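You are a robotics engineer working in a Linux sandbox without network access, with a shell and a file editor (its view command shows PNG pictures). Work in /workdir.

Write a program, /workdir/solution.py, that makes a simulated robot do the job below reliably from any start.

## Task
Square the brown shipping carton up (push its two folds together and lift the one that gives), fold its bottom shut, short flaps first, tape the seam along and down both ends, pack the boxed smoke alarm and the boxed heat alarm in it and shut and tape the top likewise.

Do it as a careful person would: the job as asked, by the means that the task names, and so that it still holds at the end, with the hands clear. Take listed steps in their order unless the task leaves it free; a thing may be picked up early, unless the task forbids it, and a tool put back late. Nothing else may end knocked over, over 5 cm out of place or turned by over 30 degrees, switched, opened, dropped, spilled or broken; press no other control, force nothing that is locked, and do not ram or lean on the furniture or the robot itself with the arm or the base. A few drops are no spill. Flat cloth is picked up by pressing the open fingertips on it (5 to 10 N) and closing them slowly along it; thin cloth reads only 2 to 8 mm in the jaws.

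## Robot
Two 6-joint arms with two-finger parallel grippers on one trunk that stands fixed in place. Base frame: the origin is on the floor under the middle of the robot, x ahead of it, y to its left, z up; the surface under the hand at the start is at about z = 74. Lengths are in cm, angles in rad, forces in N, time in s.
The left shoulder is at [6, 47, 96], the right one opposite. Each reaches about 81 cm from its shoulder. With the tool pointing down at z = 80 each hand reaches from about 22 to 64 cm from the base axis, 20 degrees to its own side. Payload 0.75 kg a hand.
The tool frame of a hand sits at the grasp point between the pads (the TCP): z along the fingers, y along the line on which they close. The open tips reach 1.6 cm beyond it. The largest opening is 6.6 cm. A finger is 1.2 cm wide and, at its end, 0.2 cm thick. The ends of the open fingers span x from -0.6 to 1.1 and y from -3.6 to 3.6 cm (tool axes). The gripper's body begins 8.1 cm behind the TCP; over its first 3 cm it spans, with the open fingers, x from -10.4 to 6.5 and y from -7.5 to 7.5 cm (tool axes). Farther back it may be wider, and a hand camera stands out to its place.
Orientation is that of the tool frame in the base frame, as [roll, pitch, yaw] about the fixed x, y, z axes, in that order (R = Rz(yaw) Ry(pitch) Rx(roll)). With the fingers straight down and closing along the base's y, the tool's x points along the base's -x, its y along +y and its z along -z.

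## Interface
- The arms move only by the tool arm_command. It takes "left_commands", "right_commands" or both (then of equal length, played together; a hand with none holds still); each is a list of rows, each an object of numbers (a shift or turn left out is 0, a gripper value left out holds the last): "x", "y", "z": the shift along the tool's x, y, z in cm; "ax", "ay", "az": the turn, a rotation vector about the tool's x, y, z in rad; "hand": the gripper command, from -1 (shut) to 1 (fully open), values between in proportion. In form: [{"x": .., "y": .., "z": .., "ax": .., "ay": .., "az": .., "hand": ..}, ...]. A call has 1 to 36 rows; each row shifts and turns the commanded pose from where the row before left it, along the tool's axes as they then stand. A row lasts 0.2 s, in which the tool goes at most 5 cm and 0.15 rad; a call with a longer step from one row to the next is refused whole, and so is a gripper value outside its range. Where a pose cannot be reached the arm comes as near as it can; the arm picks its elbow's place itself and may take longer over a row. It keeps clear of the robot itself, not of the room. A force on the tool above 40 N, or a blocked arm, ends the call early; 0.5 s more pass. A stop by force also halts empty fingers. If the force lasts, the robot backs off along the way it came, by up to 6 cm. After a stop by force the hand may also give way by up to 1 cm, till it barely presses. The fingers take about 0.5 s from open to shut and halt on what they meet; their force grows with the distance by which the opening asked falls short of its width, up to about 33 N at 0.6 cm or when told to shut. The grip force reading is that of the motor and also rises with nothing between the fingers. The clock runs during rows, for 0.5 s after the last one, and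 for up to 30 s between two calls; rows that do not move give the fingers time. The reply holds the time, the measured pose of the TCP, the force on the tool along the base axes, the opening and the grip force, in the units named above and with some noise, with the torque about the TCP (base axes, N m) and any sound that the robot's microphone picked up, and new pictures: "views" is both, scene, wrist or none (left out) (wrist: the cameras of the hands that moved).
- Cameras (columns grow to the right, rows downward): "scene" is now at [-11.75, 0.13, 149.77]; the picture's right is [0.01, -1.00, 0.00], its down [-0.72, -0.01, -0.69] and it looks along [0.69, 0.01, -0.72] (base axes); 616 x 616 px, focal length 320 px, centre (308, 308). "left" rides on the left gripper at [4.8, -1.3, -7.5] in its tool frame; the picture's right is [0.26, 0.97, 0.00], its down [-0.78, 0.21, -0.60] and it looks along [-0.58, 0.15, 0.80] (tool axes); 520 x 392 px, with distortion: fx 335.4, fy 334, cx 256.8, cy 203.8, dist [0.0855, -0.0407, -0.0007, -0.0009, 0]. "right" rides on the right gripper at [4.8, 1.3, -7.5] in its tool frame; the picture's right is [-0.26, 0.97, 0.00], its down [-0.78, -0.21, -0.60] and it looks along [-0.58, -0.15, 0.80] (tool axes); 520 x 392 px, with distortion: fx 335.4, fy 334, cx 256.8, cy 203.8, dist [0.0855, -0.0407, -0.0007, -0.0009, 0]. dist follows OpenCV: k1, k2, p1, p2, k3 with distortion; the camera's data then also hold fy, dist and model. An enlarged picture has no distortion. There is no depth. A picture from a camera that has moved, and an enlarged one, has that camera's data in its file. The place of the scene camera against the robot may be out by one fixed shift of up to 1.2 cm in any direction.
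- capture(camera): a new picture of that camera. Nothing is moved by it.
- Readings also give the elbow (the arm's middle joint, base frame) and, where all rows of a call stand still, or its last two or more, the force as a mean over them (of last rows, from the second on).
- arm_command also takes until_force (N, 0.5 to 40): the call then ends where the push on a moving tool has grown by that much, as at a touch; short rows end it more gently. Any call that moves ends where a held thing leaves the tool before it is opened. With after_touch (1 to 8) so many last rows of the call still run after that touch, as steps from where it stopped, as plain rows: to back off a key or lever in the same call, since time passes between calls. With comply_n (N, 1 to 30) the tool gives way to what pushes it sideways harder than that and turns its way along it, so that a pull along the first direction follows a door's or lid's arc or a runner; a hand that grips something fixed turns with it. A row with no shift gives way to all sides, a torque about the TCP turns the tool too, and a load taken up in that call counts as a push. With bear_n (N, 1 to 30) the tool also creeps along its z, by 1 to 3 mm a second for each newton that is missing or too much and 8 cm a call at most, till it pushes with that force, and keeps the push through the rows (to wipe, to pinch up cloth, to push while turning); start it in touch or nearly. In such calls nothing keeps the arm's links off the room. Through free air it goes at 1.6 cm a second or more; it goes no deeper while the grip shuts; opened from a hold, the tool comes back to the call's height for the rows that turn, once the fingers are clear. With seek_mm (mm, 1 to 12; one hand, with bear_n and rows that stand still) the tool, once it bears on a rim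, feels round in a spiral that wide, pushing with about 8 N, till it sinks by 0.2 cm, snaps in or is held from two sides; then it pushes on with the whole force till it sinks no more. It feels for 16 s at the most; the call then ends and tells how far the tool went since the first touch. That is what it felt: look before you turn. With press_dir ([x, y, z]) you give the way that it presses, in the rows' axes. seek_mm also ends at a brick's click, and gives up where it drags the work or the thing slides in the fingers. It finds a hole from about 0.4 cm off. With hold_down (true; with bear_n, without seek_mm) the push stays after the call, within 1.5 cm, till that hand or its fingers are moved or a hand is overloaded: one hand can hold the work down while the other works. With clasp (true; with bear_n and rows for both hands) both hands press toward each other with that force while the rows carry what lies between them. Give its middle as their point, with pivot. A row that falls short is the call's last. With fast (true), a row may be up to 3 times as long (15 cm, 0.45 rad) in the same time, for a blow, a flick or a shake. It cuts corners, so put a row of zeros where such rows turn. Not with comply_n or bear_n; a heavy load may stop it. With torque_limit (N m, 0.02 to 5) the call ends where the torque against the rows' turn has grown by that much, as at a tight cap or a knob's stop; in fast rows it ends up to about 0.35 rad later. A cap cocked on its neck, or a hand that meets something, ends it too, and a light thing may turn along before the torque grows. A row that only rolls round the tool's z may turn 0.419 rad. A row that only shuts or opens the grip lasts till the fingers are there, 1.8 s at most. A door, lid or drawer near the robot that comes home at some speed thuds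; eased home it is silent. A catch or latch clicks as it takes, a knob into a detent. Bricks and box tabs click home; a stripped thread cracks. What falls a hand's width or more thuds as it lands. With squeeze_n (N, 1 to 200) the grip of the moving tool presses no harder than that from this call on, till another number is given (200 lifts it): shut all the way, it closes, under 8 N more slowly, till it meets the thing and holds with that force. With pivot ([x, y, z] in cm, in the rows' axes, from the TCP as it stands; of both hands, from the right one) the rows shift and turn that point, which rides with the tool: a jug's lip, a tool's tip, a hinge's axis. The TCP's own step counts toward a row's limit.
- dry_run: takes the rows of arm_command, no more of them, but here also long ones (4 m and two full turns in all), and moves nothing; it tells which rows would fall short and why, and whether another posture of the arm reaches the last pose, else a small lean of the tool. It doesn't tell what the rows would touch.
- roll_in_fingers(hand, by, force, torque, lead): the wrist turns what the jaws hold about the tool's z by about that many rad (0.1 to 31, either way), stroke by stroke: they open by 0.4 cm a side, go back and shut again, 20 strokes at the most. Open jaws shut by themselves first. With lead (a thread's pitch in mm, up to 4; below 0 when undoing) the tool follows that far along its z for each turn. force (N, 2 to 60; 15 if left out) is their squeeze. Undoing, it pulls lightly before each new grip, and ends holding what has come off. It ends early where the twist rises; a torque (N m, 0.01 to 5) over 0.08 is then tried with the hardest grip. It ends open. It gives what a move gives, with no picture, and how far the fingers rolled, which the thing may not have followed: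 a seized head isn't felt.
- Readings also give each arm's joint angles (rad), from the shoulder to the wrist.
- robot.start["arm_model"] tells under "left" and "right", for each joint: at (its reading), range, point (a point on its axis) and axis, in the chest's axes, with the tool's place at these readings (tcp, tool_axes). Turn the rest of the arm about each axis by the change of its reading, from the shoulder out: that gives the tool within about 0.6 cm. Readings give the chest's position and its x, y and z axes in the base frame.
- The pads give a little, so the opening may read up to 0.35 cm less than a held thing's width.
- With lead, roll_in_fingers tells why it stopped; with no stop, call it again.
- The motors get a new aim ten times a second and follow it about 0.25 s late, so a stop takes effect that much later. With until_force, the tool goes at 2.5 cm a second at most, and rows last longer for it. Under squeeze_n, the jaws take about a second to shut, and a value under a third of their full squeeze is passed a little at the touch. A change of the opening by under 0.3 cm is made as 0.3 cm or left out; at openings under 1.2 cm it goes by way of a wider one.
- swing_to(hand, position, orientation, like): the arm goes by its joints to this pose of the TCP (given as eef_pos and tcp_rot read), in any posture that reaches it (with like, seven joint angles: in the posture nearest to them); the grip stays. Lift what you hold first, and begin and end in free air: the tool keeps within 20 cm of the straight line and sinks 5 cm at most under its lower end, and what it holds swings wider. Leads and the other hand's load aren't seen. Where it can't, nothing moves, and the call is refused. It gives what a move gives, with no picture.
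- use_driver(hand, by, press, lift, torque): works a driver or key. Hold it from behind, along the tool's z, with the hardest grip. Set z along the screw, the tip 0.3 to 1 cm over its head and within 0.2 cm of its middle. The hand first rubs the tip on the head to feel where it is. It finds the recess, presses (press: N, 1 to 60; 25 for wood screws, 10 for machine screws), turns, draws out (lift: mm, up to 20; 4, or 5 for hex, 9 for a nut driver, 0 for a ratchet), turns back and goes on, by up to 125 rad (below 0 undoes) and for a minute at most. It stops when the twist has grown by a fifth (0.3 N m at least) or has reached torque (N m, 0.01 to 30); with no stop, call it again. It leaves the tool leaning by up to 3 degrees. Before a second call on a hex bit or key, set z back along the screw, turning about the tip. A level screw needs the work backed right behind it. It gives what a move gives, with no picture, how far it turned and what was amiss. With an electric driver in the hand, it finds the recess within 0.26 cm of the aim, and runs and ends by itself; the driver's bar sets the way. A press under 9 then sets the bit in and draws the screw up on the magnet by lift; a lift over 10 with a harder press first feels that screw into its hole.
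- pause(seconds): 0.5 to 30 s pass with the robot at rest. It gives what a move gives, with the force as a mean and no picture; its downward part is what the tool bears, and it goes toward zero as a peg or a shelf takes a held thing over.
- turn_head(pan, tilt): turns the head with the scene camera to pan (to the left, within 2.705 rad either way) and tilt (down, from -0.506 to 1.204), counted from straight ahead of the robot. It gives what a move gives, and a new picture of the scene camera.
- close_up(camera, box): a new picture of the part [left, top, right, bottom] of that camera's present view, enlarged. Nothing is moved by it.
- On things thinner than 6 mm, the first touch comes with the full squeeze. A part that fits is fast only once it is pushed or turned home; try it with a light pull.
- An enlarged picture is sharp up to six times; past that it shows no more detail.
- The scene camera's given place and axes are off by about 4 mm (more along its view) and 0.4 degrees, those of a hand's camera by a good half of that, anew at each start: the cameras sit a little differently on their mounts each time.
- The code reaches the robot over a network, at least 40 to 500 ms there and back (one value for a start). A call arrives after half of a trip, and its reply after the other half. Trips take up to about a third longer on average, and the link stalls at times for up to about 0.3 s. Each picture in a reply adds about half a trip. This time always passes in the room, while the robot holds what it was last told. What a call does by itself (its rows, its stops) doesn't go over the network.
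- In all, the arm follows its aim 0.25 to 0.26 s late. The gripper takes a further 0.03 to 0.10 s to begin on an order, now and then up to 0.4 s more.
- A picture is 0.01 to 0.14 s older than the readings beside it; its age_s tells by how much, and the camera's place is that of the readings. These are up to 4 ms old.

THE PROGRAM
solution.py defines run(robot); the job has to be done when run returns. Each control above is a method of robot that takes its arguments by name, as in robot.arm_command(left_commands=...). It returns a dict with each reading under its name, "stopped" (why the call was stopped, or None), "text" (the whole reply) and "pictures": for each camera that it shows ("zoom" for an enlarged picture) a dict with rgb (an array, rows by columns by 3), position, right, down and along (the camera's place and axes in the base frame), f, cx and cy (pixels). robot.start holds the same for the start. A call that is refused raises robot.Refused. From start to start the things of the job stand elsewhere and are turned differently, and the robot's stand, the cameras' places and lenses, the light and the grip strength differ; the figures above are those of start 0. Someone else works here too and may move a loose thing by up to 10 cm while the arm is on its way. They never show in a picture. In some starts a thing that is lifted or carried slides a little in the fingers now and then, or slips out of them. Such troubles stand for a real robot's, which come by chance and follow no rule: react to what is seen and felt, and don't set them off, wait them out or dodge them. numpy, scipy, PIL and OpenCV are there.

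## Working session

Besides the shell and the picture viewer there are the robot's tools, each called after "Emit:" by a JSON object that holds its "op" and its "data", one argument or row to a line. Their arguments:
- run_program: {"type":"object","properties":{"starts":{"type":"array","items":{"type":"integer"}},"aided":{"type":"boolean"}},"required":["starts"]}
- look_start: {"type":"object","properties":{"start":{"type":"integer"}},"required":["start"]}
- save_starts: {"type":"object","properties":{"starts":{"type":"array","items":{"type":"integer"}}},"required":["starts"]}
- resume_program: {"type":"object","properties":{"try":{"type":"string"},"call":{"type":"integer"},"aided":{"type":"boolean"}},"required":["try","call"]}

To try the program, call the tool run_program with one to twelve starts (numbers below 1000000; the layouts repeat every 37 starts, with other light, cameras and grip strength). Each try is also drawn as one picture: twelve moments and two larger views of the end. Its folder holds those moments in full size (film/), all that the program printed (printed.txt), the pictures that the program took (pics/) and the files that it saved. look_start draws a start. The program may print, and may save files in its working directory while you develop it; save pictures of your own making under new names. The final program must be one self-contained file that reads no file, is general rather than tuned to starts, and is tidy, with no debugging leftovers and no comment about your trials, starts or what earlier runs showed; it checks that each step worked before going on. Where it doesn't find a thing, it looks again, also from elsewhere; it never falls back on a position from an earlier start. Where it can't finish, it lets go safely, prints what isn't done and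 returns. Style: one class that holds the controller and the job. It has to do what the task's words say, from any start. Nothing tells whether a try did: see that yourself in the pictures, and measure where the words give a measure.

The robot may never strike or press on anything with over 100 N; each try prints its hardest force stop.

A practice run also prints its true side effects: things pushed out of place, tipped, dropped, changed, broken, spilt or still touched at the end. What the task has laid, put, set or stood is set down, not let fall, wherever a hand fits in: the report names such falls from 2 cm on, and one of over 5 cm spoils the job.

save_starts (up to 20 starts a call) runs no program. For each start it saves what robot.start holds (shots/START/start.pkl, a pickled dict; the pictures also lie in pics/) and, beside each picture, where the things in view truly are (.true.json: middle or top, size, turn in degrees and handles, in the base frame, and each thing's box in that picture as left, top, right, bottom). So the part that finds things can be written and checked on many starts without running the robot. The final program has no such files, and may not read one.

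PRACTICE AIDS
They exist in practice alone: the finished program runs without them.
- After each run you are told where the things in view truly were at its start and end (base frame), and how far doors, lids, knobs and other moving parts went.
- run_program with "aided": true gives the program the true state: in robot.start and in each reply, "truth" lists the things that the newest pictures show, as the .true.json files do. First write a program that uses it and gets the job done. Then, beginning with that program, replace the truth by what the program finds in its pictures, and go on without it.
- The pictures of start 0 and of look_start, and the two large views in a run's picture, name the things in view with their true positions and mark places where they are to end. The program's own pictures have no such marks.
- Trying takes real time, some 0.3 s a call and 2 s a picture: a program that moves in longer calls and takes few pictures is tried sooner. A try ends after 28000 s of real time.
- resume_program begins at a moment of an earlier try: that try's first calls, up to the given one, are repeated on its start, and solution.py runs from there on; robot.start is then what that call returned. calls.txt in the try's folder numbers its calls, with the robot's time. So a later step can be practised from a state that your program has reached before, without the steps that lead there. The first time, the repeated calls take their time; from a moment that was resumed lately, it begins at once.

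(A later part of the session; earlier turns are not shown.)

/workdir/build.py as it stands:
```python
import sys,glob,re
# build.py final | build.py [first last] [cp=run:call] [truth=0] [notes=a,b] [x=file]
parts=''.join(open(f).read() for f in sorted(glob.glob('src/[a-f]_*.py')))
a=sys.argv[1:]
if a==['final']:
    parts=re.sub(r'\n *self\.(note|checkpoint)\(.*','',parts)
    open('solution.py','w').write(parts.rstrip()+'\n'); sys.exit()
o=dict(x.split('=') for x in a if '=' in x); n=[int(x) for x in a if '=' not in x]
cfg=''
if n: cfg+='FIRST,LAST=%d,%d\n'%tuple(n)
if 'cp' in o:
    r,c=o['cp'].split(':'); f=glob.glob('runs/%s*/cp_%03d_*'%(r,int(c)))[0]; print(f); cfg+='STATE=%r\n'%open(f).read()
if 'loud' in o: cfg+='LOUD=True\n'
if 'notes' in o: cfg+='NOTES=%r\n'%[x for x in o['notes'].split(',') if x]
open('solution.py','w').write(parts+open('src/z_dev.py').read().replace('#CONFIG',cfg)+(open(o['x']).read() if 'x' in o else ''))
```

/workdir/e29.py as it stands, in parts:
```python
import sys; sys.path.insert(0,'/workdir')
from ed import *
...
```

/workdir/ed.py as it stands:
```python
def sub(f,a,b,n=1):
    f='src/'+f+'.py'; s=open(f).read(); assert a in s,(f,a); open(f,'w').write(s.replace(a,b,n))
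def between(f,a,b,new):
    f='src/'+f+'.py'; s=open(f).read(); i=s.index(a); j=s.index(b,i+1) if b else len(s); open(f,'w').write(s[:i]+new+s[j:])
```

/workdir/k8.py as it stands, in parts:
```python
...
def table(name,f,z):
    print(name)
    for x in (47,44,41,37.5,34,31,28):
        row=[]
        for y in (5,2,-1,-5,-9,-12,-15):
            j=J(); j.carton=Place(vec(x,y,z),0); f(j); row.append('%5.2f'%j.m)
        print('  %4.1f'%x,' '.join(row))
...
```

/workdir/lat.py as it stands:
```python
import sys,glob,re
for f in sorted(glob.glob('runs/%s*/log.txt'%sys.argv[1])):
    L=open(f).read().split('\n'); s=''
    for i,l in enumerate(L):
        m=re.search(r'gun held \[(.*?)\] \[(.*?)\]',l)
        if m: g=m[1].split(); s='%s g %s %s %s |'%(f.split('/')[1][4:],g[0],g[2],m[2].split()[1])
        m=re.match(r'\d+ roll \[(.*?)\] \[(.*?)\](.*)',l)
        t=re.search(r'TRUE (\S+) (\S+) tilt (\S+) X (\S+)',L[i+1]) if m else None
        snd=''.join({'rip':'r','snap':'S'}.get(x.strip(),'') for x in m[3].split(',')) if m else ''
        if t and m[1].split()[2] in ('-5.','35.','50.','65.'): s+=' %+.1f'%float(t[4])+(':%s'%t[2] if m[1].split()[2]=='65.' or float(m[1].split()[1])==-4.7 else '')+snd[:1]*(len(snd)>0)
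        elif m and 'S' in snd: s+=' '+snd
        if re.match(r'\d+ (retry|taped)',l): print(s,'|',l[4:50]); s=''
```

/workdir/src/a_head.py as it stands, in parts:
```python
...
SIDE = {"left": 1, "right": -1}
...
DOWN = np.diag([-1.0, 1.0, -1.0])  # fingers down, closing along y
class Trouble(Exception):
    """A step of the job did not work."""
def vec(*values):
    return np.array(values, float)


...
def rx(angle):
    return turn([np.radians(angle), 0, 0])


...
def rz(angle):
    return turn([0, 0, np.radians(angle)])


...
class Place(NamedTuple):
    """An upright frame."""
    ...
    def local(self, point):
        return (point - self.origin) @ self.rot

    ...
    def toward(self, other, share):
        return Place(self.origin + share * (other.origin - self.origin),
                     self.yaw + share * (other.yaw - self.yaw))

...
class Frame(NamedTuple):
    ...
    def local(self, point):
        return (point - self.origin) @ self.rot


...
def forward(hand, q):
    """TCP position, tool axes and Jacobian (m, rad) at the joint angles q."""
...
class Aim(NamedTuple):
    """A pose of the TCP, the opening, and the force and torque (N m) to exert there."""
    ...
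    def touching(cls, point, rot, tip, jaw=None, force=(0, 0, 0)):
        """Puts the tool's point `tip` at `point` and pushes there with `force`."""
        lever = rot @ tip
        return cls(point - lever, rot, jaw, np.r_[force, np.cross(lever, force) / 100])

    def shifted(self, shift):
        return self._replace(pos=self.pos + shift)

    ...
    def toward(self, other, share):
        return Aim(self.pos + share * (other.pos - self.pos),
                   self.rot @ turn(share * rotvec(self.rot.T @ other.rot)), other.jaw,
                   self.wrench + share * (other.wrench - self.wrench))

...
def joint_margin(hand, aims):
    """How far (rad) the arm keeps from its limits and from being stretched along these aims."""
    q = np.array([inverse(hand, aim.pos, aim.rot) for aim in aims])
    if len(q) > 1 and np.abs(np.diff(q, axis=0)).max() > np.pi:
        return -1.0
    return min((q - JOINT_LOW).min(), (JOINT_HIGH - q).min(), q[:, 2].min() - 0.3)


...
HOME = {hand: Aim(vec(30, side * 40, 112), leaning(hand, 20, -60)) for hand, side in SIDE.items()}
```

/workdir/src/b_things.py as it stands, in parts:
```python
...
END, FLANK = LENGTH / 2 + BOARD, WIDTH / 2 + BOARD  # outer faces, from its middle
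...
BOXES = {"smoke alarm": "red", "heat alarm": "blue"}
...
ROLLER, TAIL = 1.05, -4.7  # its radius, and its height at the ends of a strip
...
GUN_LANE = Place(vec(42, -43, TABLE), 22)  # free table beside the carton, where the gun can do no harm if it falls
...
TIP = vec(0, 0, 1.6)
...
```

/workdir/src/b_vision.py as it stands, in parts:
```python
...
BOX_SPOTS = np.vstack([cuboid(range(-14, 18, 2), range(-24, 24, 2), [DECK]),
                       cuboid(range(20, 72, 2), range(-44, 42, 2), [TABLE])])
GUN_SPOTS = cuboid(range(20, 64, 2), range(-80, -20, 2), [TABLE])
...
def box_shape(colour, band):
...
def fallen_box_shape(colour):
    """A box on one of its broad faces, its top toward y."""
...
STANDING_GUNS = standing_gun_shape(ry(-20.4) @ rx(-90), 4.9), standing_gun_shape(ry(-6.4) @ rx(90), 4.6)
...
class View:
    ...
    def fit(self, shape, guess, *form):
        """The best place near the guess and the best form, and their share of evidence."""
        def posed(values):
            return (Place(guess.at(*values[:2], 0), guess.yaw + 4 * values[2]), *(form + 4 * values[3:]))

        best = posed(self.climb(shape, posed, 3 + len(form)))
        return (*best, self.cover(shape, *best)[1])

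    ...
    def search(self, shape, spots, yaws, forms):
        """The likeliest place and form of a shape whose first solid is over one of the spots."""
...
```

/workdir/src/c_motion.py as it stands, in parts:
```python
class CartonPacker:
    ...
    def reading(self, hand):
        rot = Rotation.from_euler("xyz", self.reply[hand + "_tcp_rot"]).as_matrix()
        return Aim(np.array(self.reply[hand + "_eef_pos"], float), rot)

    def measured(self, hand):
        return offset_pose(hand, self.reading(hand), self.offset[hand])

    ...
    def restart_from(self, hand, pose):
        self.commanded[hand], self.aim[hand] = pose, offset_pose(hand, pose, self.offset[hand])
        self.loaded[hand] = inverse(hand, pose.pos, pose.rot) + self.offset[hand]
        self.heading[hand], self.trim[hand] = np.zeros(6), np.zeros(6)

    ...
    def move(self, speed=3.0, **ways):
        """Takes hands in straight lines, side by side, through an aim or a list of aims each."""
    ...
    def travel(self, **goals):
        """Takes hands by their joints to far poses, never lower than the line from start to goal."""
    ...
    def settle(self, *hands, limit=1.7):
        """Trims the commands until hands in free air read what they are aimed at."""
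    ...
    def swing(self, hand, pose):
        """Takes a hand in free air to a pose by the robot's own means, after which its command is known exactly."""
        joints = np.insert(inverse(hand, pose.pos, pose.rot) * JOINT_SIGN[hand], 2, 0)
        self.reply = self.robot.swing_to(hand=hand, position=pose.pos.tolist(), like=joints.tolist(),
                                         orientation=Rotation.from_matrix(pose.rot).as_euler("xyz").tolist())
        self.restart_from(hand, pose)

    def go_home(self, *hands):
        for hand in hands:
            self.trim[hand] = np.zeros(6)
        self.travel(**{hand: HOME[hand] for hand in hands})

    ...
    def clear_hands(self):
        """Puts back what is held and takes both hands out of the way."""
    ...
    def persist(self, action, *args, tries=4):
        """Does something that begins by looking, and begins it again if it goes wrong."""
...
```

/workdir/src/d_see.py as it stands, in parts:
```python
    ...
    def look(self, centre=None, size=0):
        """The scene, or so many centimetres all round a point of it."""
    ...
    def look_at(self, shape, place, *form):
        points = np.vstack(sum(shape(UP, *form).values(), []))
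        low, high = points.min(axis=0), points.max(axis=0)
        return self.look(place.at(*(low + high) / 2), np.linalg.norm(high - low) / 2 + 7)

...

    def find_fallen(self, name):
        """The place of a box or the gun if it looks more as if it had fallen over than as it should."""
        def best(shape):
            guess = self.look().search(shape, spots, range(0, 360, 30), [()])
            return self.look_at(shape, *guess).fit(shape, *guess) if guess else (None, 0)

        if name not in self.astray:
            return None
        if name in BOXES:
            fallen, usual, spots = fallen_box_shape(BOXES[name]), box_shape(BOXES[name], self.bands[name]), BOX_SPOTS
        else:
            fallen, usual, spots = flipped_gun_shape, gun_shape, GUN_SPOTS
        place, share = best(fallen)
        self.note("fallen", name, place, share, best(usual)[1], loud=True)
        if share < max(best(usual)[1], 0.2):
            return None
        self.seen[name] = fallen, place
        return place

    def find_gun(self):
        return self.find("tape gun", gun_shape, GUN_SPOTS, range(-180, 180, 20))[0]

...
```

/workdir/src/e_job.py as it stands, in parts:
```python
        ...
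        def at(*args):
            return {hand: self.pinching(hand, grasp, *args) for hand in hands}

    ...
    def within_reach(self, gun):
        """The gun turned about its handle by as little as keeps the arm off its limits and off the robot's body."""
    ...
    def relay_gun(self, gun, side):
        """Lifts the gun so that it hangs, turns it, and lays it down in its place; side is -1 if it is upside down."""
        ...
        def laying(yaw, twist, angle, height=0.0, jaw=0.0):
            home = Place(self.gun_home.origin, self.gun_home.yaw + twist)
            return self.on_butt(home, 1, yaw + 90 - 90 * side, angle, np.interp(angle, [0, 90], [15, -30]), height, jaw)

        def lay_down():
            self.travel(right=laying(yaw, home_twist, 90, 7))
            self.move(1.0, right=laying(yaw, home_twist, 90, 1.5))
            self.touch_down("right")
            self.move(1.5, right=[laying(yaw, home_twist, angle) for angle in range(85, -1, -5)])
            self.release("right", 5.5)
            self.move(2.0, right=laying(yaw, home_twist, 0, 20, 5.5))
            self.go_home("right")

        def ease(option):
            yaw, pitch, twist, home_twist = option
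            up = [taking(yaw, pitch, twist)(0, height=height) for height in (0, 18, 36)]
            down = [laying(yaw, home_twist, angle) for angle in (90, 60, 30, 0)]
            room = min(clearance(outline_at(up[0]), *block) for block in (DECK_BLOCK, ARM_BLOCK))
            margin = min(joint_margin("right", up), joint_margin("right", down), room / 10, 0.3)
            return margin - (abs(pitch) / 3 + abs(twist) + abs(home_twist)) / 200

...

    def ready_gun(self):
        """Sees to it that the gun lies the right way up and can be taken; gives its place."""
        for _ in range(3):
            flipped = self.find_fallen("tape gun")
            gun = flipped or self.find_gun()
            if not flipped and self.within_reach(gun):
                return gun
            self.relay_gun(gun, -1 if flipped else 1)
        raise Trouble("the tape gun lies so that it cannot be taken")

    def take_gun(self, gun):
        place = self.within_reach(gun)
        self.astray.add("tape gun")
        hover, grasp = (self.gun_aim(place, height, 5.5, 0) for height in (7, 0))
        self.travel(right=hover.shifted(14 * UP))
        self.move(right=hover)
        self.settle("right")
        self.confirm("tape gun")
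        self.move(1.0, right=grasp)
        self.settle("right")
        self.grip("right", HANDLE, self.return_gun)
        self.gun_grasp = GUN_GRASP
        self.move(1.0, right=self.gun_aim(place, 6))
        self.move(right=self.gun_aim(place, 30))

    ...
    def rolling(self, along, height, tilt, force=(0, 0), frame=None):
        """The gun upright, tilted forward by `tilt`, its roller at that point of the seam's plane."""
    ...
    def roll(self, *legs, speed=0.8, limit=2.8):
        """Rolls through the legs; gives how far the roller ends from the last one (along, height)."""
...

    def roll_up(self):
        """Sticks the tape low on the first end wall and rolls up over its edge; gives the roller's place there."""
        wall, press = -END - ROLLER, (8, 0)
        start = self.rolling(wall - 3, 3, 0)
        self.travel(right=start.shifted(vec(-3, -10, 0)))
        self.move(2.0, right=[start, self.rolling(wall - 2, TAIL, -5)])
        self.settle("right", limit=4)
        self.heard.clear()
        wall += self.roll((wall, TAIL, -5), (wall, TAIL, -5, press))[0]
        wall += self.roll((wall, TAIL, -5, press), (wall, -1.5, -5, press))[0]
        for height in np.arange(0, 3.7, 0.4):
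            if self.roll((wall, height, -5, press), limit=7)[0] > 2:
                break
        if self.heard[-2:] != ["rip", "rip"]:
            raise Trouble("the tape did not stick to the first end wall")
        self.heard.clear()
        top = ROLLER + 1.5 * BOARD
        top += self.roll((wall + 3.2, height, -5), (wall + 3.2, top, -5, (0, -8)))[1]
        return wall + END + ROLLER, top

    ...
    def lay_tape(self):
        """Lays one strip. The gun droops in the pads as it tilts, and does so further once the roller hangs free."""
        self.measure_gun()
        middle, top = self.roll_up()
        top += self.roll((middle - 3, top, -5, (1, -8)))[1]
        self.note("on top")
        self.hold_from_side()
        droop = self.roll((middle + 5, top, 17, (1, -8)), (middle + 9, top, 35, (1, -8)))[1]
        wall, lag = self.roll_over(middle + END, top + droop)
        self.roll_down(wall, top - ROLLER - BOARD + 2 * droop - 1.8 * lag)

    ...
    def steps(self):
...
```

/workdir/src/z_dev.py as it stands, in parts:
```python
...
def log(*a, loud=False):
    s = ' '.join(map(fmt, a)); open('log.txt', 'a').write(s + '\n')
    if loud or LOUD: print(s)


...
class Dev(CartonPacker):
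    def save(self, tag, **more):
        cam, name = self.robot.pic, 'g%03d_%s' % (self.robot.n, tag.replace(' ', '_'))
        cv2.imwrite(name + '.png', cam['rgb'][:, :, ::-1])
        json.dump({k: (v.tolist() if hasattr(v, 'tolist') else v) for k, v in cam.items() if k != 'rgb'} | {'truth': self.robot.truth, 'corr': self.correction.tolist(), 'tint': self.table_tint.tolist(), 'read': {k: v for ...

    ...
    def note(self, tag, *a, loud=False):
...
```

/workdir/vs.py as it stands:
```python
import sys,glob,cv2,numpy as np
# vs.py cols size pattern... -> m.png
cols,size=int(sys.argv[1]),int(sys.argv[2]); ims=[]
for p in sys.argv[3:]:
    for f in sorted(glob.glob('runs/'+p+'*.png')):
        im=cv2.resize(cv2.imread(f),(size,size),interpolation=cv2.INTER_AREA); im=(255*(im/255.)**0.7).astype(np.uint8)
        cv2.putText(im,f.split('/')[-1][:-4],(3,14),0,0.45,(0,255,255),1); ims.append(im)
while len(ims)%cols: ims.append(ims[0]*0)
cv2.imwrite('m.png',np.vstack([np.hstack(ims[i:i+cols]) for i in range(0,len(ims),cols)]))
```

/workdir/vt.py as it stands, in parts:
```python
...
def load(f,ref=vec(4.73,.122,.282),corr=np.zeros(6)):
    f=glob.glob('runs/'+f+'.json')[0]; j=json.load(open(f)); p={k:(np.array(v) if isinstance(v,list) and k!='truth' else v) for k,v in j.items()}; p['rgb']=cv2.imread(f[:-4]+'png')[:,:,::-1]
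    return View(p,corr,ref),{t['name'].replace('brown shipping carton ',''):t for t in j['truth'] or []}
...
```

```bash
cd /workdir && cat > /tmp/p.py <<'E'
import sys; sys.path.insert(0,'/workdir')
from ed import *
between('d_see','    def find_fallen(','    def find_gun(','''    def find_fallen(self, name):
        """The place of a box or the gun if it looks more as if it had fallen over than as it should."""
        def best(shape):
            guess = self.look().search(shape, spots, range(0, 360, 30), [()])
            return (shape, *self.look_at(shape, *guess).fit(shape, *guess)) if guess else (shape, None, 0)

        if name not in self.astray:
            return None
        if name in BOXES:
            usual, spots = box_shape(BOXES[name], self.bands[name]), BOX_SPOTS
            shapes = [fallen_box_shape(BOXES[name])]
        else:
            usual, spots, shapes = gun_shape, GUN_SPOTS, [flipped_gun_shape, *STANDING_GUNS]
        shape, place, share = max(map(best, shapes), key=lambda found: found[2])
        self.note("fallen", name, shapes.index(shape), place, share, best(usual)[2], loud=True)
        if share < max(best(usual)[2] + 0.1, 0.2):
            return None
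        self.seen[name] = shape, place
        return place

''')
between('e_job','    def ready_gun(','    def take_gun(','''    def topple_gun(self, gun):
        """Pushes over a gun that stands on its roll, toward the free part of the table."""
        def way(lean, yaw):
            return [Aim.touching(gun.at(3.5, side * y, z), gun.rot @ rx(side * lean) @ rz(yaw) @ DOWN, TIP, 0)
                    for y, z in ((-7, 22), (-6, 8), (-2.5, 8), (3, 11), (3, 22))]

        side = np.sign(gun.local(GUN_LANE.toward(self.gun_home, 0.5).origin)[1])
        ways = [way(*option) for option in product((25, 12, 0), (0, 180))]
        hover, *push = max(ways, key=lambda way: min(joint_margin("right", way), 0.15))
        self.travel(right=hover)
        self.move(1.2, right=push)
        self.go_home("right")

    def ready_gun(self):
        """Sees to it that the gun lies the right way up and can be taken; gives its place."""
        for _ in range(4):
            fallen = self.find_fallen("tape gun")
            gun = fallen or self.find_gun()
            if not fallen and self.within_reach(gun):
                return gun
            if self.seen["tape gun"][0] in STANDING_GUNS:
                self.topple_gun(gun)
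            else:
                self.relay_gun(gun, -1 if fallen else 1)
        raise Trouble("the tape gun lies so that it cannot be taken")

''')
between('e_job','    def roll_up(','        for height in np.arange(0, 3.7','''    def stick_tape(self):
        """Sticks the tape low on the first end wall, which takes it only near its middle; gives the roller's place."""
        start, middle = self.rolling(-END - ROLLER - 3, 3, 0), self.carton
        self.travel(right=start.shifted(vec(-3, -10, 0)))
        self.move(2.0, right=start)
        self.heard.clear()
        for lane in (0, 0.9, -0.9):
            self.carton, wall, press = Place(middle.at(lane, 0, 0), middle.yaw), -END - ROLLER, (8, 0)
            self.move(2.0, right=self.rolling(wall - 2, TAIL, -5))
            self.settle("right", limit=4)
            wall += self.roll((wall, TAIL, -5), (wall, TAIL, -5, press))[0]
            wall += self.roll((wall, TAIL, -5, press), (wall, -1.5, -5, press))[0]
            if self.heard[-2:] == ["rip", "rip"]:
                return wall
            self.note("lane", lane, loud=True)
            self.roll((wall - 1, -1.5, -5), (wall - 3, -1.5, -5))
        raise Trouble("the tape did not stick to the first end wall")

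    def roll_up(self, wall):
        """Rolls up the first end wall and over its edge; gives the roller's place there."""
''')
sub('e_job','''            if self.roll((wall, height, -5, press), limit=7)[0] > 2:
                break
        if self.heard[-2:] != ["rip", "rip"]:
            raise Trouble("the tape did not stick to the first end wall")
''','''            if self.roll((wall, height, -5, (8, 0)), limit=7)[0] > 2:
                break
''')
sub('e_job','middle, top = self.roll_up()','middle, top = self.roll_up(self.stick_tape())')
E
python3 /tmp/p.py; cat > x12.py <<'E'
def custom(job):
    job.robot.n = 439
    job.astray.add('tape gun')
    job.carton = Place(vec(37.5,-14.5,86.4),49)
    for h in SIDE: job.restart_from(h, job.reading(h)); job.jaw[h] = None
    job.clear_hands()
    job.persist(job.tape,'top',tries=3)
    job.note('end', loud=True)
E
python3 build.py cp=147_start97:410 x=x12.py notes=x
```

```text
runs/147_start97/cp_410_9_taping_the_top.b64
```

Emit:
{"op": "resume_program", "data": {
  "try": "147_start97",
  "call": 439,
  "aided": true
}}

```text
start 97: the program ran to its end; ended at 981 s after 144 calls; force stops 0; side effects: sh gun on the floor; shipper back top is still touched; shipper front top is still touched; picture: runs/149_start97/film.png
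truly, at the start (base frame, cm): boxed smoke alarm middle [34.6, 9.2, 79.2], turned 108.0 degrees; brown shipping carton inside top [34.7, -17.2, 82.8], turned -73.0 degrees; boxed heat alarm middle [55.4, 6.4, 79.2], turned -167.0 degrees; brown shipping carton back bottom flap middle [35.0, -34.9, 75.2], turned to 0.0 degrees (shut 90.0, open 0.0); brown shipping carton front bottom flap middle [30.0, -18.7, 74.2], turned to 0.0 degrees (shut 90.0, open 0.0); brown shipping carton left bottom flap middle [29.4, -15.2, 74.9], turned to 0.0 degrees (shut 90.0, open 0.0); brown shipping carton back wall middle [45.2, -31.8, 75.2], turned to 178.0 degrees (shut 90.0, open 0.0); brown shipping carton left wall middle [39.2, -12.2, 74.9], turned to 2.0 degrees (shut 90.0, open 0.0); brown shipping carton back top flap middle [55.3, -28.7, 75.2], turned to 0.0 degrees (shut 90.0, open 0.0); brown shipping carton left top flap middle [48.9, -9.2, 74.9], turned to 0.0 degrees (shut 90.0, open 0.0); brown shipping carton front top flap middle [50.3, -12.4, 74.2], turned to 0.0 degrees (shut 90.0, open 0.0)
truly, at the end (base frame, cm): brown shipping carton middle [43.0, -8.1, 80.5], turned -42.0 degrees; brown shipping carton left top flap middle [31.4, -9.3, 86.4], turned to 89.6 degrees (shut 90.0, open 0.0); brown shipping carton back top flap middle [34.3, -17.8, 87.0], turned to 87.4 degrees (shut 90.0, open 0.0); brown shipping carton front top flap middle [40.1, -11.3, 86.9], turned to 88.4 degrees (shut 90.0, open 0.0); brown shipping carton left wall middle [28.2, -6.4, 80.5], turned to 89.7 degrees (shut 90.0, open 0.0); brown shipping carton back wall middle [31.5, -21.0, 80.5], turned to 90.3 degrees (shut 90.0, open 0.0); brown shipping carton right top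 flap middle [43.1, -19.8, 86.4], turned to 89.6 degrees (shut 90.0, open 0.0); brown shipping carton right wall middle [46.3, -22.7, 80.5], turned to 89.7 degrees (shut 90.0, open 0.0); carton leaflet middle [73.7, -15.4, 87.3], turned -91.0 degrees
truly, parts that move: brown shipping carton back bottom flap turns from 90 (shut) to 0 (open) degrees: 0 at the start, -5.6 to 90.3 on the way, 90 at the end; brown shipping carton front bottom flap turns from 90 (shut) to 0 (open) degrees: 0 at the start, -3.9 to 90.3 on the way, 90 at the end; brown shipping carton left bottom flap turns from 90 (shut) to 0 (open) degrees: 0 at the start, 0 to 102.2 on the way, 89.7 at the end; brown shipping carton back wall turns from 90 (shut) to 0 (open) degrees: 178 at the start, 45 to 178 on the way, 90.3 at the end; brown shipping carton left wall turns from 90 (shut) to 0 (open) degrees: 2 at the start, 2 to 135 on the way, 89.7 at the end; brown shipping carton back top flap turns from 90 (shut) to 0 (open) degrees: 0 at the start, -7.8 to 90.3 on the way, 87.4 at the end; brown shipping carton left top flap turns from 90 (shut) to 0 (open) degrees: 0 at the start, 0 to 97.9 on the way, 89.6 at the end; brown shipping carton front top flap turns from 90 (shut) to 0 (open) degrees: 0 at the start, -9.7 to 90.3 on the way, 88.4 at the end
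461 fallen tape gun 1 (50.5 -49.6 74.0|129) 0.53 0.14  
474 fallen tape gun 1 (49.3 -50.6 74.0|135) 0.51 0.02  
487 fallen tape gun 1 (48.1 -51.9 74.0|140) 0.60 0.00  
500 fallen tape gun 1 (46.9 -53.3 74.0|143) 0.57 0.02  
506 retry tape the tape gun lies so that it cannot be taken  | (37.3 -14.6 80.5|48) wall 90 B 90 - 90 90 T 90 90 90 89
523 fallen tape gun 0 (39.4 -66.1 74.0|182) 0.58 0.43  
525 relay 0 20 0 0 0.27  
  HEARD 543 heard: thud, thud
550 fallen tape gun 0 None 0 0 thud, thud 
560 retry tape the tape gun was not found  | (37.3 -14.6 80.5|48) wall 90 B 90 - 90 90 T 90 90 90 90
573 fallen tape gun 0 None 0 0  
FAILED Trouble('the tape gun was not found') ['custom:1907', 'persist:767', 'tape:1705', 'ready_gun:1527', 'find_gun:908', 'find:871']
583 failed  | (37.2 -14.6 80.5|48) wall 90 B 90 - 90 90 T 90 - 88 87
```

```bash
cd /workdir && ls runs/149_start97 | head -50 && cut -c1-180 runs/149_start97/log.txt | head -70
```

```text
calls.txt
film
film.png
g449_carton.json
g449_carton.png
g452_still.json
g452_still.png
g506_retry.json
g506_retry.png
g511_carton.json
g511_carton.png
g514_still.json
g514_still.png
g531_still.json
g531_still.png
g560_retry.json
g560_retry.png
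g565_carton.json
g565_carton.png
g568_still.json
g568_still.png
g583_failed.json
g583_failed.png
log.txt
pics
printed.txt
solution.py
449 seen carton (37.6 -14.4 86.4|49) 0.84 55.82  ERR 0.19 0.34 0.1 | (37.4 -14.7 80.5|49) wall - B - - - 90 T 88 88 52 52
452 still (37.6 -14.4 86.4|49) (37.7 -14.4 86.4|49) 340.95 341.23 0.70  
453 held shut [-0.38  7.26  1.06]  
461 fallen tape gun 1 (50.5 -49.6 74.0|129) 0.53 0.14  
474 fallen tape gun 1 (49.3 -50.6 74.0|135) 0.51 0.02  
487 fallen tape gun 1 (48.1 -51.9 74.0|140) 0.60 0.00  
500 fallen tape gun 1 (46.9 -53.3 74.0|143) 0.57 0.02  
506 retry tape the tape gun lies so that it cannot be taken  | (37.3 -14.6 80.5|48) wall 90 B 90 - 90 90 T 90 90 90 89
511 seen carton (37.6 -14.3 86.4|49) 0.84 58.15  ERR 0.33 0.26 0.8 | (37.3 -14.6 80.5|48) wall - B - 90 - 90 T 88 88 52 52
514 still (37.6 -14.3 86.4|49) (37.7 -14.4 86.4|49) 340.89 341.43 0.71  
515 held shut [-0.24  7.39  0.94]  
523 fallen tape gun 0 (39.4 -66.1 74.0|182) 0.58 0.43  
525 relay 0 20 0 0 0.27  
528 q arrival 0.59 [-0.02 -0.17  0.56]  
531 still (39.4 -66.1 74.0|182) (39.4 -66.1 74.0|182) 106.05 106.19 0.58  
532 q arrival 0.12 [ 0.06 -0.08 -0.06]  
534 hanging  
537 q down [102.88   0.65   2.76   5.5 ]  
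538 q down [102.89   0.85   4.23   1.9 ]  
539 q down [102.87   1.04   5.33   6.5 ]  
540 q down [102.85   1.22   6.46   8.1 ]  
  HEARD 543 heard: thud, thud
550 fallen tape gun 0 None 0 0 thud, thud 
552 seen tape gun 0  
553 seen tape gun 0  
556 seen tape gun 0  
559 seen tape gun 0  
560 retry tape the tape gun was not found  | (37.3 -14.6 80.5|48) wall 90 B 90 - 90 90 T 90 90 90 90
565 seen carton (37.6 -14.3 86.4|49) 0.84 57.69  ERR 0.31 0.31 0.9 | (37.2 -14.6 80.5|48) wall - B - - - 90 T 88 88 52 52
568 still (37.6 -14.3 86.4|49) (37.6 -14.3 86.4|49) 342.67 342.87 0.71  
569 held shut [-0.28  7.32  0.96]  
573 fallen tape gun 0 None 0 0  
575 seen tape gun 0  
576 seen tape gun 0  
579 seen tape gun 0  
582 seen tape gun 0  
FAILED Trouble('the tape gun was not found') ['custom:1907', 'persist:767', 'tape:1705', 'ready_gun:1527', 'find_gun:908', 'find:871']
583 failed  | (37.2 -14.6 80.5|48) wall 90 B 90 - 90 90 T 90 - 88 87
```

View /workdir/runs/149_start97/film.png

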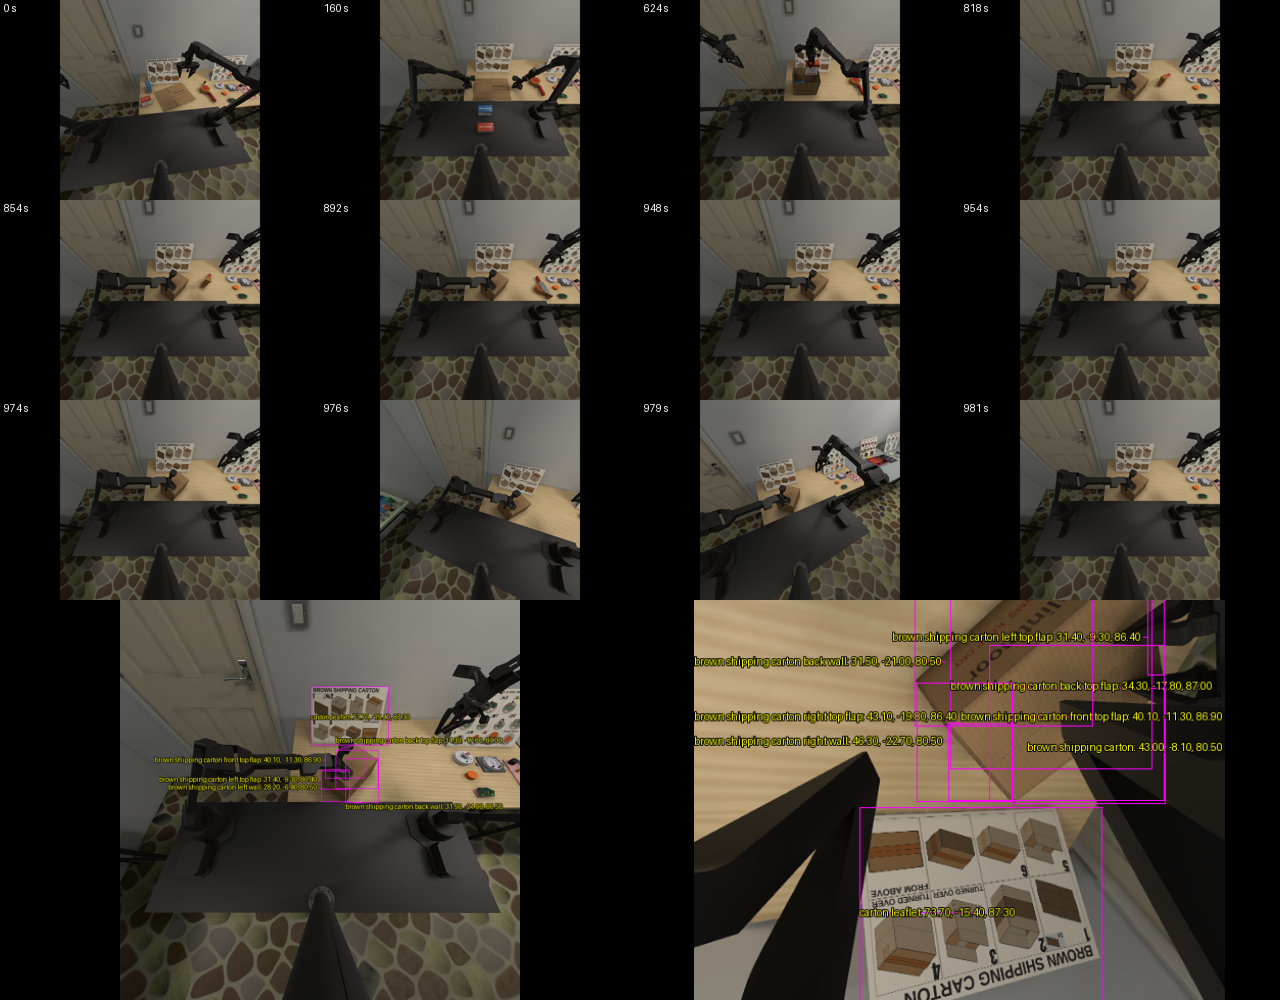

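```bash
cd /workdir && ls runs/149_start97/film runs/149_start97/pics | head -80 | tr '\n' ' '; sed -n '523,549p' runs/149_start97/calls.txt | cut -c1-220; python3 - <<'E'
import json
d=json.load(open('runs/149_start97/g531_still.json'))
for t in d['truth']:
    if 'gun' in t['name']: print(t)
print(d['read'])
E
python3 vs.py 1 700 149_start97/g531
```

```text
runs/149_start97/film: 00_0s.png 01_160s.png 02_624s.png 03_818s.png 04_854s.png 05_892s.png 06_948s.png 07_954s.png 08_974s.png 09_976s.png 10_979s.png 11_981s.png  runs/149_start97/pics: 491_zoom.json 491_zoom.png 501_scene.json 501_scene.png 502_zoom.json 502_zoom.png 505_zoom.json 505_zoom.png 507_scene.json 507_scene.png 508_zoom.json 508_zoom.png 509_scene.json 509_scene.png 510_zoom.json 510_zoom.png 511_scene.json 511_scene.png 512_zoom.json 512_zoom.png 513_scene.json 513_scene.png 514_zoom.json 514_zoom.png 515_scene.json 515_scene.png 516_zoom.json 516_zoom.png 520_scene.json 520_scene.png 521_zoom.json 521_zoom.png 522_scene.json 522_scene.png 523_zoom.json 523_zoom.png 524_scene.json 524_scene.png 525_zoom.json 525_zoom.png 526_scene.json 526_scene.png 527_zoom.json 527_zoom.png 528_scene.json 528_scene.png 529_zoom.json 529_zoom.png 533_scene.json 533_scene.png 534_zoom.json 534_zoom.png 535_scene.json 535_scene.png 536_zoom.json 536_zoom.png 537_scene.json 537_scene.png 538_zoom.json 538_zoom.png 539_scene.json 539_scene.png 540_zoom.json 540_zoom.png 541_scene.json 523 892.2 s close_up
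524 892.5 s capture
525 893.1 s close_up
526 901.1 s arm_command
527 904.1 s arm_command
528 905.7 s arm_command
529 906.5 s arm_command
530 907.3 s arm_command
531 907.4 s close_up
532 909.6 s arm_command
533 911.2 s arm_command
534 916.5 s arm_command
535 917.9 s arm_command
536 919.7 s arm_command
537 920.7 s arm_command
538 921.7 s arm_command
539 922.7 s arm_command
540 923.7 s arm_command
541 931.5 s arm_command
542 932.5 s arm_command
543 933.9 s arm_command
544 936.5 s arm_command
545 944.3 s arm_command
546 946.7 s arm_command
547 946.8 s capture
548 947.0 s capture
549 947.2 s capture
{'name': 'red tape gun', 'centre': [39.3, -66.8, 76.7], 'size': [30.7, 12.5, 5.8], 'yaw': 179.0, 'tilt': 176, 'foot_top_z': [72.7, 80.8], 'handles': [[48.6, -68.8, 76.1]]}
{'left_eef_pos': [31.76, -8.83, 88.7], 'left_tcp_rot': [-3.111, 0.601, 2.468], 'left_force': [1.9, -4.9, 9.5], 'left_ft_torque': [0.03, -0.01, 0.06], 'left_gripper_width': 6.5, 'left_grasp_force': 0.1, 'left_joint angles': [1.225, 0.668, 0.0, 1.264, -0.424, 0.712, 0.794], 'left_elbow': [13.9, 25.1, 115.78], 'right_eef_pos': [51.99, -67.4, 83.72], 'right_tcp_rot': [3.14, -0.328, 0.047], 'right_force': [0.8, -0.1, -4.8], 'right_ft_torque': [-0.07, 0.03, 0.04], 'right_gripper_width': 5.5, 'right_grasp_force': 0.0, 'right_joint angles': [-0.482, 0.504, 0.0, 1.658, 0.251, 0.707, 2.443], 'right_elbow': [23.5, -56.11, 119.41], "right joints allow a turn about the tool's z of": [0.524, -5.411]}
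```

View /workdir/m.png

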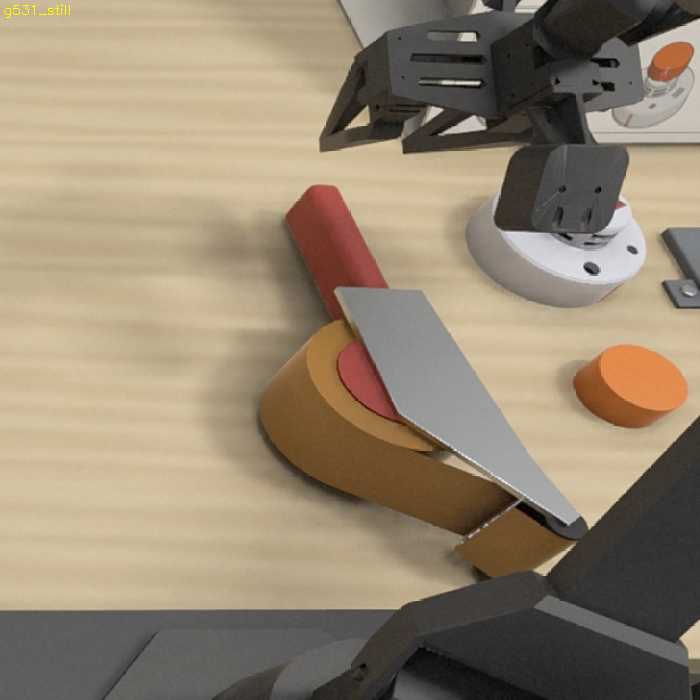

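```bash
cd /workdir && grep -h -A8 "hanging" runs/122*/log.txt runs/13[78]*/log.txt | grep -E "hanging|q down" | cut -c1-100 | head -30
cat > x13.py <<'E'
def gun_log(job, tag):
    job.look(vec(42,-58,88), 34); job.save(tag)
    t = job.robot.T.get('red tape gun')
    if not t: return log(tag, 'no gun', loud=True)
    c = np.array(t['centre']); h = np.array(t.get('handles', [c + 1e-3])[0]); d = c - h
    log(tag, c, 'yaw', t['yaw'], 'tilt', t['tilt'], 'axis', d, 'lean_x %.0f' % np.degrees(np.arctan2(d[0], -d[2])), 'tcp', job.measured('right').pos, loud=True)

def wrap_calls(job):
    real = job.play
    def play(steps):
        n = len(steps.get('right', []))
        if job.gripping and n > 12:
            for i in range(0, n, 6): real({h: s[i:i + 6] for h, s in steps.items()}); gun_log(job, 'step')
        else:
            real(steps)
            if job.gripping and n > 1: gun_log(job, 'play')
    job.play = play

def custom(job):
    job.robot.n = 525
    job.astray.add('tape gun')
    job.carton = Place(vec(37.5,-14.5,86.4),49)
    for h in SIDE: job.restart_from(h, job.reading(h)); job.jaw[h] = None
    job.swing('right', HOME['right'])
    wrap_calls(job)
    gun = job.find_fallen('tape gun')
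    job.relay_gun(gun, -1)
    gun_log(job, 'end')
E
python3 build.py cp=147_start97:410 x=x13.py notes=x
```

```text
418 hanging  | (nan nan nan|nan) wall - B - - - - T - - - - gun x nan tilt 106
421 q down [102.28   0.06   0.9    0.3 ]  
422 q down [102.16   0.14   1.02   0.8 ]  
423 q down [101.95   0.13   1.09   0.6 ]  
424 q down [101.92   0.3    1.77   3.7 ]  
425 q down [101.9    0.47   2.43   3.4 ]  
97 hanging  
100 q down [102.82   0.59   2.96   8.3 ]  
101 q down [102.82   0.79   4.18  10.  ]  
102 q down [102.82   0.98   5.83  11.  ]  
126 hanging  
129 q down [102.95   0.72   3.66   5.1 ]  
130 q down [102.84   0.8    3.76   7.  ]  
131 q down [102.63   0.8    4.03   5.  ]  
132 q down [102.54   0.9    4.48   7.3 ]  
133 q down [102.49   1.05   5.37   6.5 ]  
134 q down [102.16   0.92   4.7    6.5 ]  
135 q down [101.99   0.95   4.86   6.5 ]  
136 q down [101.88   1.04   5.47   5.5 ]  
168 hanging  
171 q down [102.84   0.61   3.06   6.  ]  
172 q down [102.8    0.76   3.72   8.2 ]  
173 q down [102.61   0.77   4.03   8.3 ]  
174 q down [102.59   0.95   5.06   8.4 ]  
175 q down [102.33   0.89   4.83   7.3 ]  
176 q down [102.26   1.02   5.9    8.7 ]  
97 hanging  
100 q down [102.2   -0.02  -0.88   1.3 ]  
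101 q down [102.05   0.03  -0.27   0.7 ]  
102 q down [101.89   0.07  -0.27   2.2 ]  
runs/147_start97/cp_410_9_taping_the_top.b64
```

Emit:
{"op": "resume_program", "data": {
  "try": "149_start97",
  "call": 525,
  "aided": true
}}

```text
start 97: the program ran to its end; ended at 959 s after 56 calls; force stops 0; side effects: sh gun on the floor; shipper back top is still touched; shipper front top is still touched; picture: runs/150_start97/film.png
truly, at the start (base frame, cm): boxed smoke alarm middle [34.6, 9.2, 79.2], turned 108.0 degrees; brown shipping carton inside top [34.7, -17.2, 82.8], turned -73.0 degrees; boxed heat alarm middle [55.4, 6.4, 79.2], turned -167.0 degrees; brown shipping carton back bottom flap middle [35.0, -34.9, 75.2], turned to 0.0 degrees (shut 90.0, open 0.0); brown shipping carton front bottom flap middle [30.0, -18.7, 74.2], turned to 0.0 degrees (shut 90.0, open 0.0); brown shipping carton left bottom flap middle [29.4, -15.2, 74.9], turned to 0.0 degrees (shut 90.0, open 0.0); brown shipping carton back wall middle [45.2, -31.8, 75.2], turned to 178.0 degrees (shut 90.0, open 0.0); brown shipping carton left wall middle [39.2, -12.2, 74.9], turned to 2.0 degrees (shut 90.0, open 0.0); brown shipping carton back top flap middle [55.3, -28.7, 75.2], turned to 0.0 degrees (shut 90.0, open 0.0); brown shipping carton left top flap middle [48.9, -9.2, 74.9], turned to 0.0 degrees (shut 90.0, open 0.0); brown shipping carton front top flap middle [50.3, -12.4, 74.2], turned to 0.0 degrees (shut 90.0, open 0.0)
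truly, at the end (base frame, cm): brown shipping carton middle [43.0, -8.0, 80.5], turned -42.0 degrees; boxed smoke alarm middle [41.1, -17.7, 79.9], turned 135.0 degrees; brown shipping carton left top flap middle [31.4, -9.3, 86.4], turned to 89.7 degrees (shut 90.0, open 0.0); brown shipping carton back top flap middle [34.4, -17.8, 86.8], turned to 89.6 degrees (shut 90.0, open 0.0); brown shipping carton front top flap middle [40.1, -11.2, 86.8], turned to 90.0 degrees (shut 90.0, open 0.0); brown shipping carton left wall middle [28.2, -6.4, 80.5], turned to 89.7 degrees (shut 90.0, open 0.0); brown shipping carton back wall middle [31.5, -21.0, 80.5], turned to 90.3 degrees (shut 90.0, open 0.0); brown shipping carton right top flap middle [43.1, -19.8, 86.4], turned to 89.7 degrees (shut 90.0, open 0.0); brown shipping carton right wall middle [46.3, -22.6, 80.5], turned to 89.7 degrees (shut 90.0, open 0.0); carton leaflet middle [73.7, -15.4, 87.3], turned -91.0 degrees
truly, parts that move: brown shipping carton back bottom flap turns from 90 (shut) to 0 (open) degrees: 0 at the start, 0 to 0 on the way, 0 at the end; brown shipping carton front bottom flap turns from 90 (shut) to 0 (open) degrees: 0 at the start, 0 to 0 on the way, 0 at the end; brown shipping carton left bottom flap turns from 90 (shut) to 0 (open) degrees: 0 at the start, 0 to 0 on the way, 0 at the end; brown shipping carton back wall turns from 90 (shut) to 0 (open) degrees: 178 at the start, 90.3 to 178 on the way, 90.3 at the end; brown shipping carton left wall turns from 90 (shut) to 0 (open) degrees: 2 at the start, 2 to 89.7 on the way, 89.7 at the end; brown shipping carton back top flap turns from 90 (shut) to 0 (open) degrees: 0 at the start, 0 to 89.7 on the way, 89.6 at the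 end; brown shipping carton left top flap turns from 90 (shut) to 0 (open) degrees: 0 at the start, 0 to 89.8 on the way, 89.7 at the end; brown shipping carton front top flap turns from 90 (shut) to 0 (open) degrees: 0 at the start, 0 to 90 on the way, 90 at the end
534 fallen tape gun 0 (39.4 -66.1 74.0|182) 0.58 0.42  
536 relay 0 20 0 0 0.27  
step [ 39.6 -65.7  80.8] yaw 179.00 tilt 163 axis [-8.9  1.9 -2.7] lean_x -73 tcp [ 52.21 -67.45  85.41]
step [ 41.9 -65.7  85.3] yaw 179.00 tilt 141 axis [-7.3  1.9 -5.8] lean_x -52 tcp [ 52.25 -67.42  94.41]
step [ 47.5 -65.8  89.5] yaw 176.00 tilt 111 axis [-3.4  1.9 -8.7] lean_x -21 tcp [ 52.38 -67.51 103.01]
step [ 47.6 -65.7  96.9] yaw 176.00 tilt 111 axis [-3.3  2.  -8.7] lean_x -21 tcp [ 52.4  -67.52 110.47]
play [ 55.5 -61.7  95. ] yaw 177.00 tilt 101 axis [-1.8  1.9 -9.2] lean_x -11 tcp [ 57.94 -63.29 109.26]
play [ 55.7 -61.6  89.8] yaw 176.00 tilt 100 axis [-1.7  1.9 -9.1] lean_x -11 tcp [ 58.04 -63.23 103.95]
play [ 55.7 -61.6  89.7] yaw 176.00 tilt 100 axis [-1.7  1.9 -9.2] lean_x -10 tcp [ 58.03 -63.24 103.91]
play [ 55.8 -61.7  89.5] yaw 176.00 tilt 100 axis [-1.7  1.8 -9.2] lean_x -10 tcp [ 58.06 -63.3  103.69]
play [ 55.9 -61.7  89.5] yaw 177.00 tilt 100 axis [-1.6  1.8 -9.2] lean_x -10 tcp [ 58.09 -63.3  103.69]
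play [ 55.8 -61.7  89.5] yaw 177.00 tilt 100 axis [-1.7  1.8 -9.2] lean_x -10 tcp [ 58.07 -63.29 103.69]
step [ 46.5 -63.   89.2] yaw -176.00 tilt 107 axis [-2.9  1.5 -8.9] lean_x -18 tcp [ 50.59 -64.2  102.99]
step [ 37.  -63.9  88.1] yaw -174.00 tilt 120 axis [-4.8  1.3 -8.2] lean_x -30 tcp [ 43.9  -64.84 100.8 ]
step [ 28.3 -64.6  86.2] yaw -176.00 tilt 135 axis [-6.7  1.3 -6.6] lean_x -45 tcp [ 38.08 -65.54  96.66]
step [ 24.2 -64.7  81.9] yaw -178.00 tilt 139 axis [-7.1  1.4 -6.1] lean_x -49 tcp [ 34.58 -65.92  91.71]
step [ 18.4 -66.   76.7] yaw -175.00 tilt 150 axis [-8.2  0.9 -4.7] lean_x -60 tcp [ 30.5  -66.56  84.4 ]
step [ 15.9 -65.4  75.5] yaw -176.00 tilt 175 axis [-9.4  1.1 -0.7] lean_x -86 tcp [ 29.78 -66.19  77.24]
  HEARD 577 heard: thud, thud
end no gun
```

```bash
cd /workdir && cat > /tmp/p.py <<'E'
import sys; sys.path.insert(0,'/workdir')
from ed import *
sub('e_job','''        def lay_down():
            self.travel(right=laying(yaw, home_twist, 90, 7))
''','''        def lay_down():
            """The pads keep the gun from hanging straight, so the hand first swings its tip well forward."""
            self.travel(right=laying(yaw, home_twist, 15, 31))
            self.travel(right=laying(yaw, home_twist, 90, 7))
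''')
sub('e_job','''            down = [laying(yaw, home_twist, angle) for angle in (90, 60, 30, 0)]
''','''            down = [laying(yaw, home_twist, *stage) for stage in ((15, 31), (90,), (60,), (30,), (0,))]
''')
sub('e_job','((-7, 22), (-6, 8), (-2.5, 8), (3, 11), (3, 22))','((-7, 22), (-6, 8), (-2.5, 8), (5, 9.5), (5, 22))')
E
python3 /tmp/p.py; python3 build.py cp=147_start97:410 x=x13.py notes=x
```

```text
runs/147_start97/cp_410_9_taping_the_top.b64
```

Emit:
{"op": "resume_program", "data": {
  "try": "149_start97",
  "call": 525,
  "aided": true
}}

```text
start 97: the program ran to its end; ended at 918 s after 23 calls; force stops 0; side effects: shipper back top is still touched; shipper front top is still touched; picture: runs/151_start97/film.png
truly, at the start (base frame, cm): boxed smoke alarm middle [34.6, 9.2, 79.2], turned 108.0 degrees; brown shipping carton inside top [34.7, -17.2, 82.8], turned -73.0 degrees; boxed heat alarm middle [55.4, 6.4, 79.2], turned -167.0 degrees; brown shipping carton back bottom flap middle [35.0, -34.9, 75.2], turned to 0.0 degrees (shut 90.0, open 0.0); brown shipping carton front bottom flap middle [30.0, -18.7, 74.2], turned to 0.0 degrees (shut 90.0, open 0.0); brown shipping carton left bottom flap middle [29.4, -15.2, 74.9], turned to 0.0 degrees (shut 90.0, open 0.0); brown shipping carton back wall middle [45.2, -31.8, 75.2], turned to 178.0 degrees (shut 90.0, open 0.0); brown shipping carton left wall middle [39.2, -12.2, 74.9], turned to 2.0 degrees (shut 90.0, open 0.0); brown shipping carton back top flap middle [55.3, -28.7, 75.2], turned to 0.0 degrees (shut 90.0, open 0.0); brown shipping carton left top flap middle [48.9, -9.2, 74.9], turned to 0.0 degrees (shut 90.0, open 0.0); brown shipping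 carton front top flap middle [50.3, -12.4, 74.2], turned to 0.0 degrees (shut 90.0, open 0.0)
truly, at the end (base frame, cm): boxed smoke alarm middle [41.1, -17.8, 79.9], turned 136.0 degrees; brown shipping carton left top flap middle [31.4, -9.3, 86.4], turned to 89.7 degrees (shut 90.0, open 0.0); brown shipping carton back top flap middle [34.4, -17.8, 86.9], turned to 88.2 degrees (shut 90.0, open 0.0); brown shipping carton front top flap middle [40.2, -11.3, 86.9], turned to 89.2 degrees (shut 90.0, open 0.0); brown shipping carton left wall middle [28.2, -6.4, 80.5], turned to 89.7 degrees (shut 90.0, open 0.0); brown shipping carton back wall middle [31.5, -21.1, 80.5], turned to 90.3 degrees (shut 90.0, open 0.0); brown shipping carton right top flap middle [43.1, -19.8, 86.4], turned to 89.7 degrees (shut 90.0, open 0.0); red tape gun middle [45.0, -70.6, 76.7], turned 175.0 degrees; alarm cover middle [51.0, -85.5, 76.4], turned -65.0 degrees; orange dust cap middle [38.5, -85.5, 75.0], turned -90.0 degrees; small circuit board middle [27.5, -87.9, 76.1], turned -90.0 degrees; alarm chassis middle [47.0, -101.0, 75.8], turned -90.0 degrees; alarm leaflet middle [70.9, -101.0, 87.3], turned -90.0 degrees; carton leaflet middle [73.7, -15.4, 87.3], turned -91.0 degrees
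truly, parts that move: brown shipping carton back bottom flap turns from 90 (shut) to 0 (open) degrees: 0 at the start, 0 to 0 on the way, 0 at the end; brown shipping carton front bottom flap turns from 90 (shut) to 0 (open) degrees: 0 at the start, 0 to 0 on the way, 0 at the end; brown shipping carton left bottom flap turns from 90 (shut) to 0 (open) degrees: 0 at the start, 0 to 0 on the way, 0 at the end; brown shipping carton back wall turns from 90 (shut) to 0 (open) degrees: 178 at the start, 90.3 to 178 on the way, 90.3 at the end; brown shipping carton left wall turns from 90 (shut) to 0 (open) degrees: 2 at the start, 2 to 89.7 on the way, 89.7 at the end; brown shipping carton back top flap turns from 90 (shut) to 0 (open) degrees: 0 at the start, 0 to 89.1 on the way, 88.2 at the end; brown shipping carton left top flap turns from 90 (shut) to 0 (open) degrees: 0 at the start, 0 to 89.7 on the way, 89.7 at the end; brown shipping carton front top flap turns from 90 (shut) to 0 (open) degrees: 0 at the start, 0 to 90 on the way, 89.2 at the end
534 fallen tape gun 0 (39.4 -66.1 74.0|182) 0.58 0.43  
536 relay 0 12 0 0 0.22  
step [ 39.7 -65.5  80.9] yaw 179.00 tilt 163 axis [-8.9  1.9 -2.7] lean_x -73 tcp [ 52.21 -67.29  85.5 ]
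FAILED Trouble('a thing slipped out of the fingers') ['custom:1929', 'relay_gun:1508', 'move:596', 'play:1915', 'play:562', 'after_stop:576']
548 failed  | (37.3 -14.6 80.5|48) [28.2 -6.4 80.5] [ 31.5 -21.1  80.5] wall 90 B - - - - T 90 90 89 88
```

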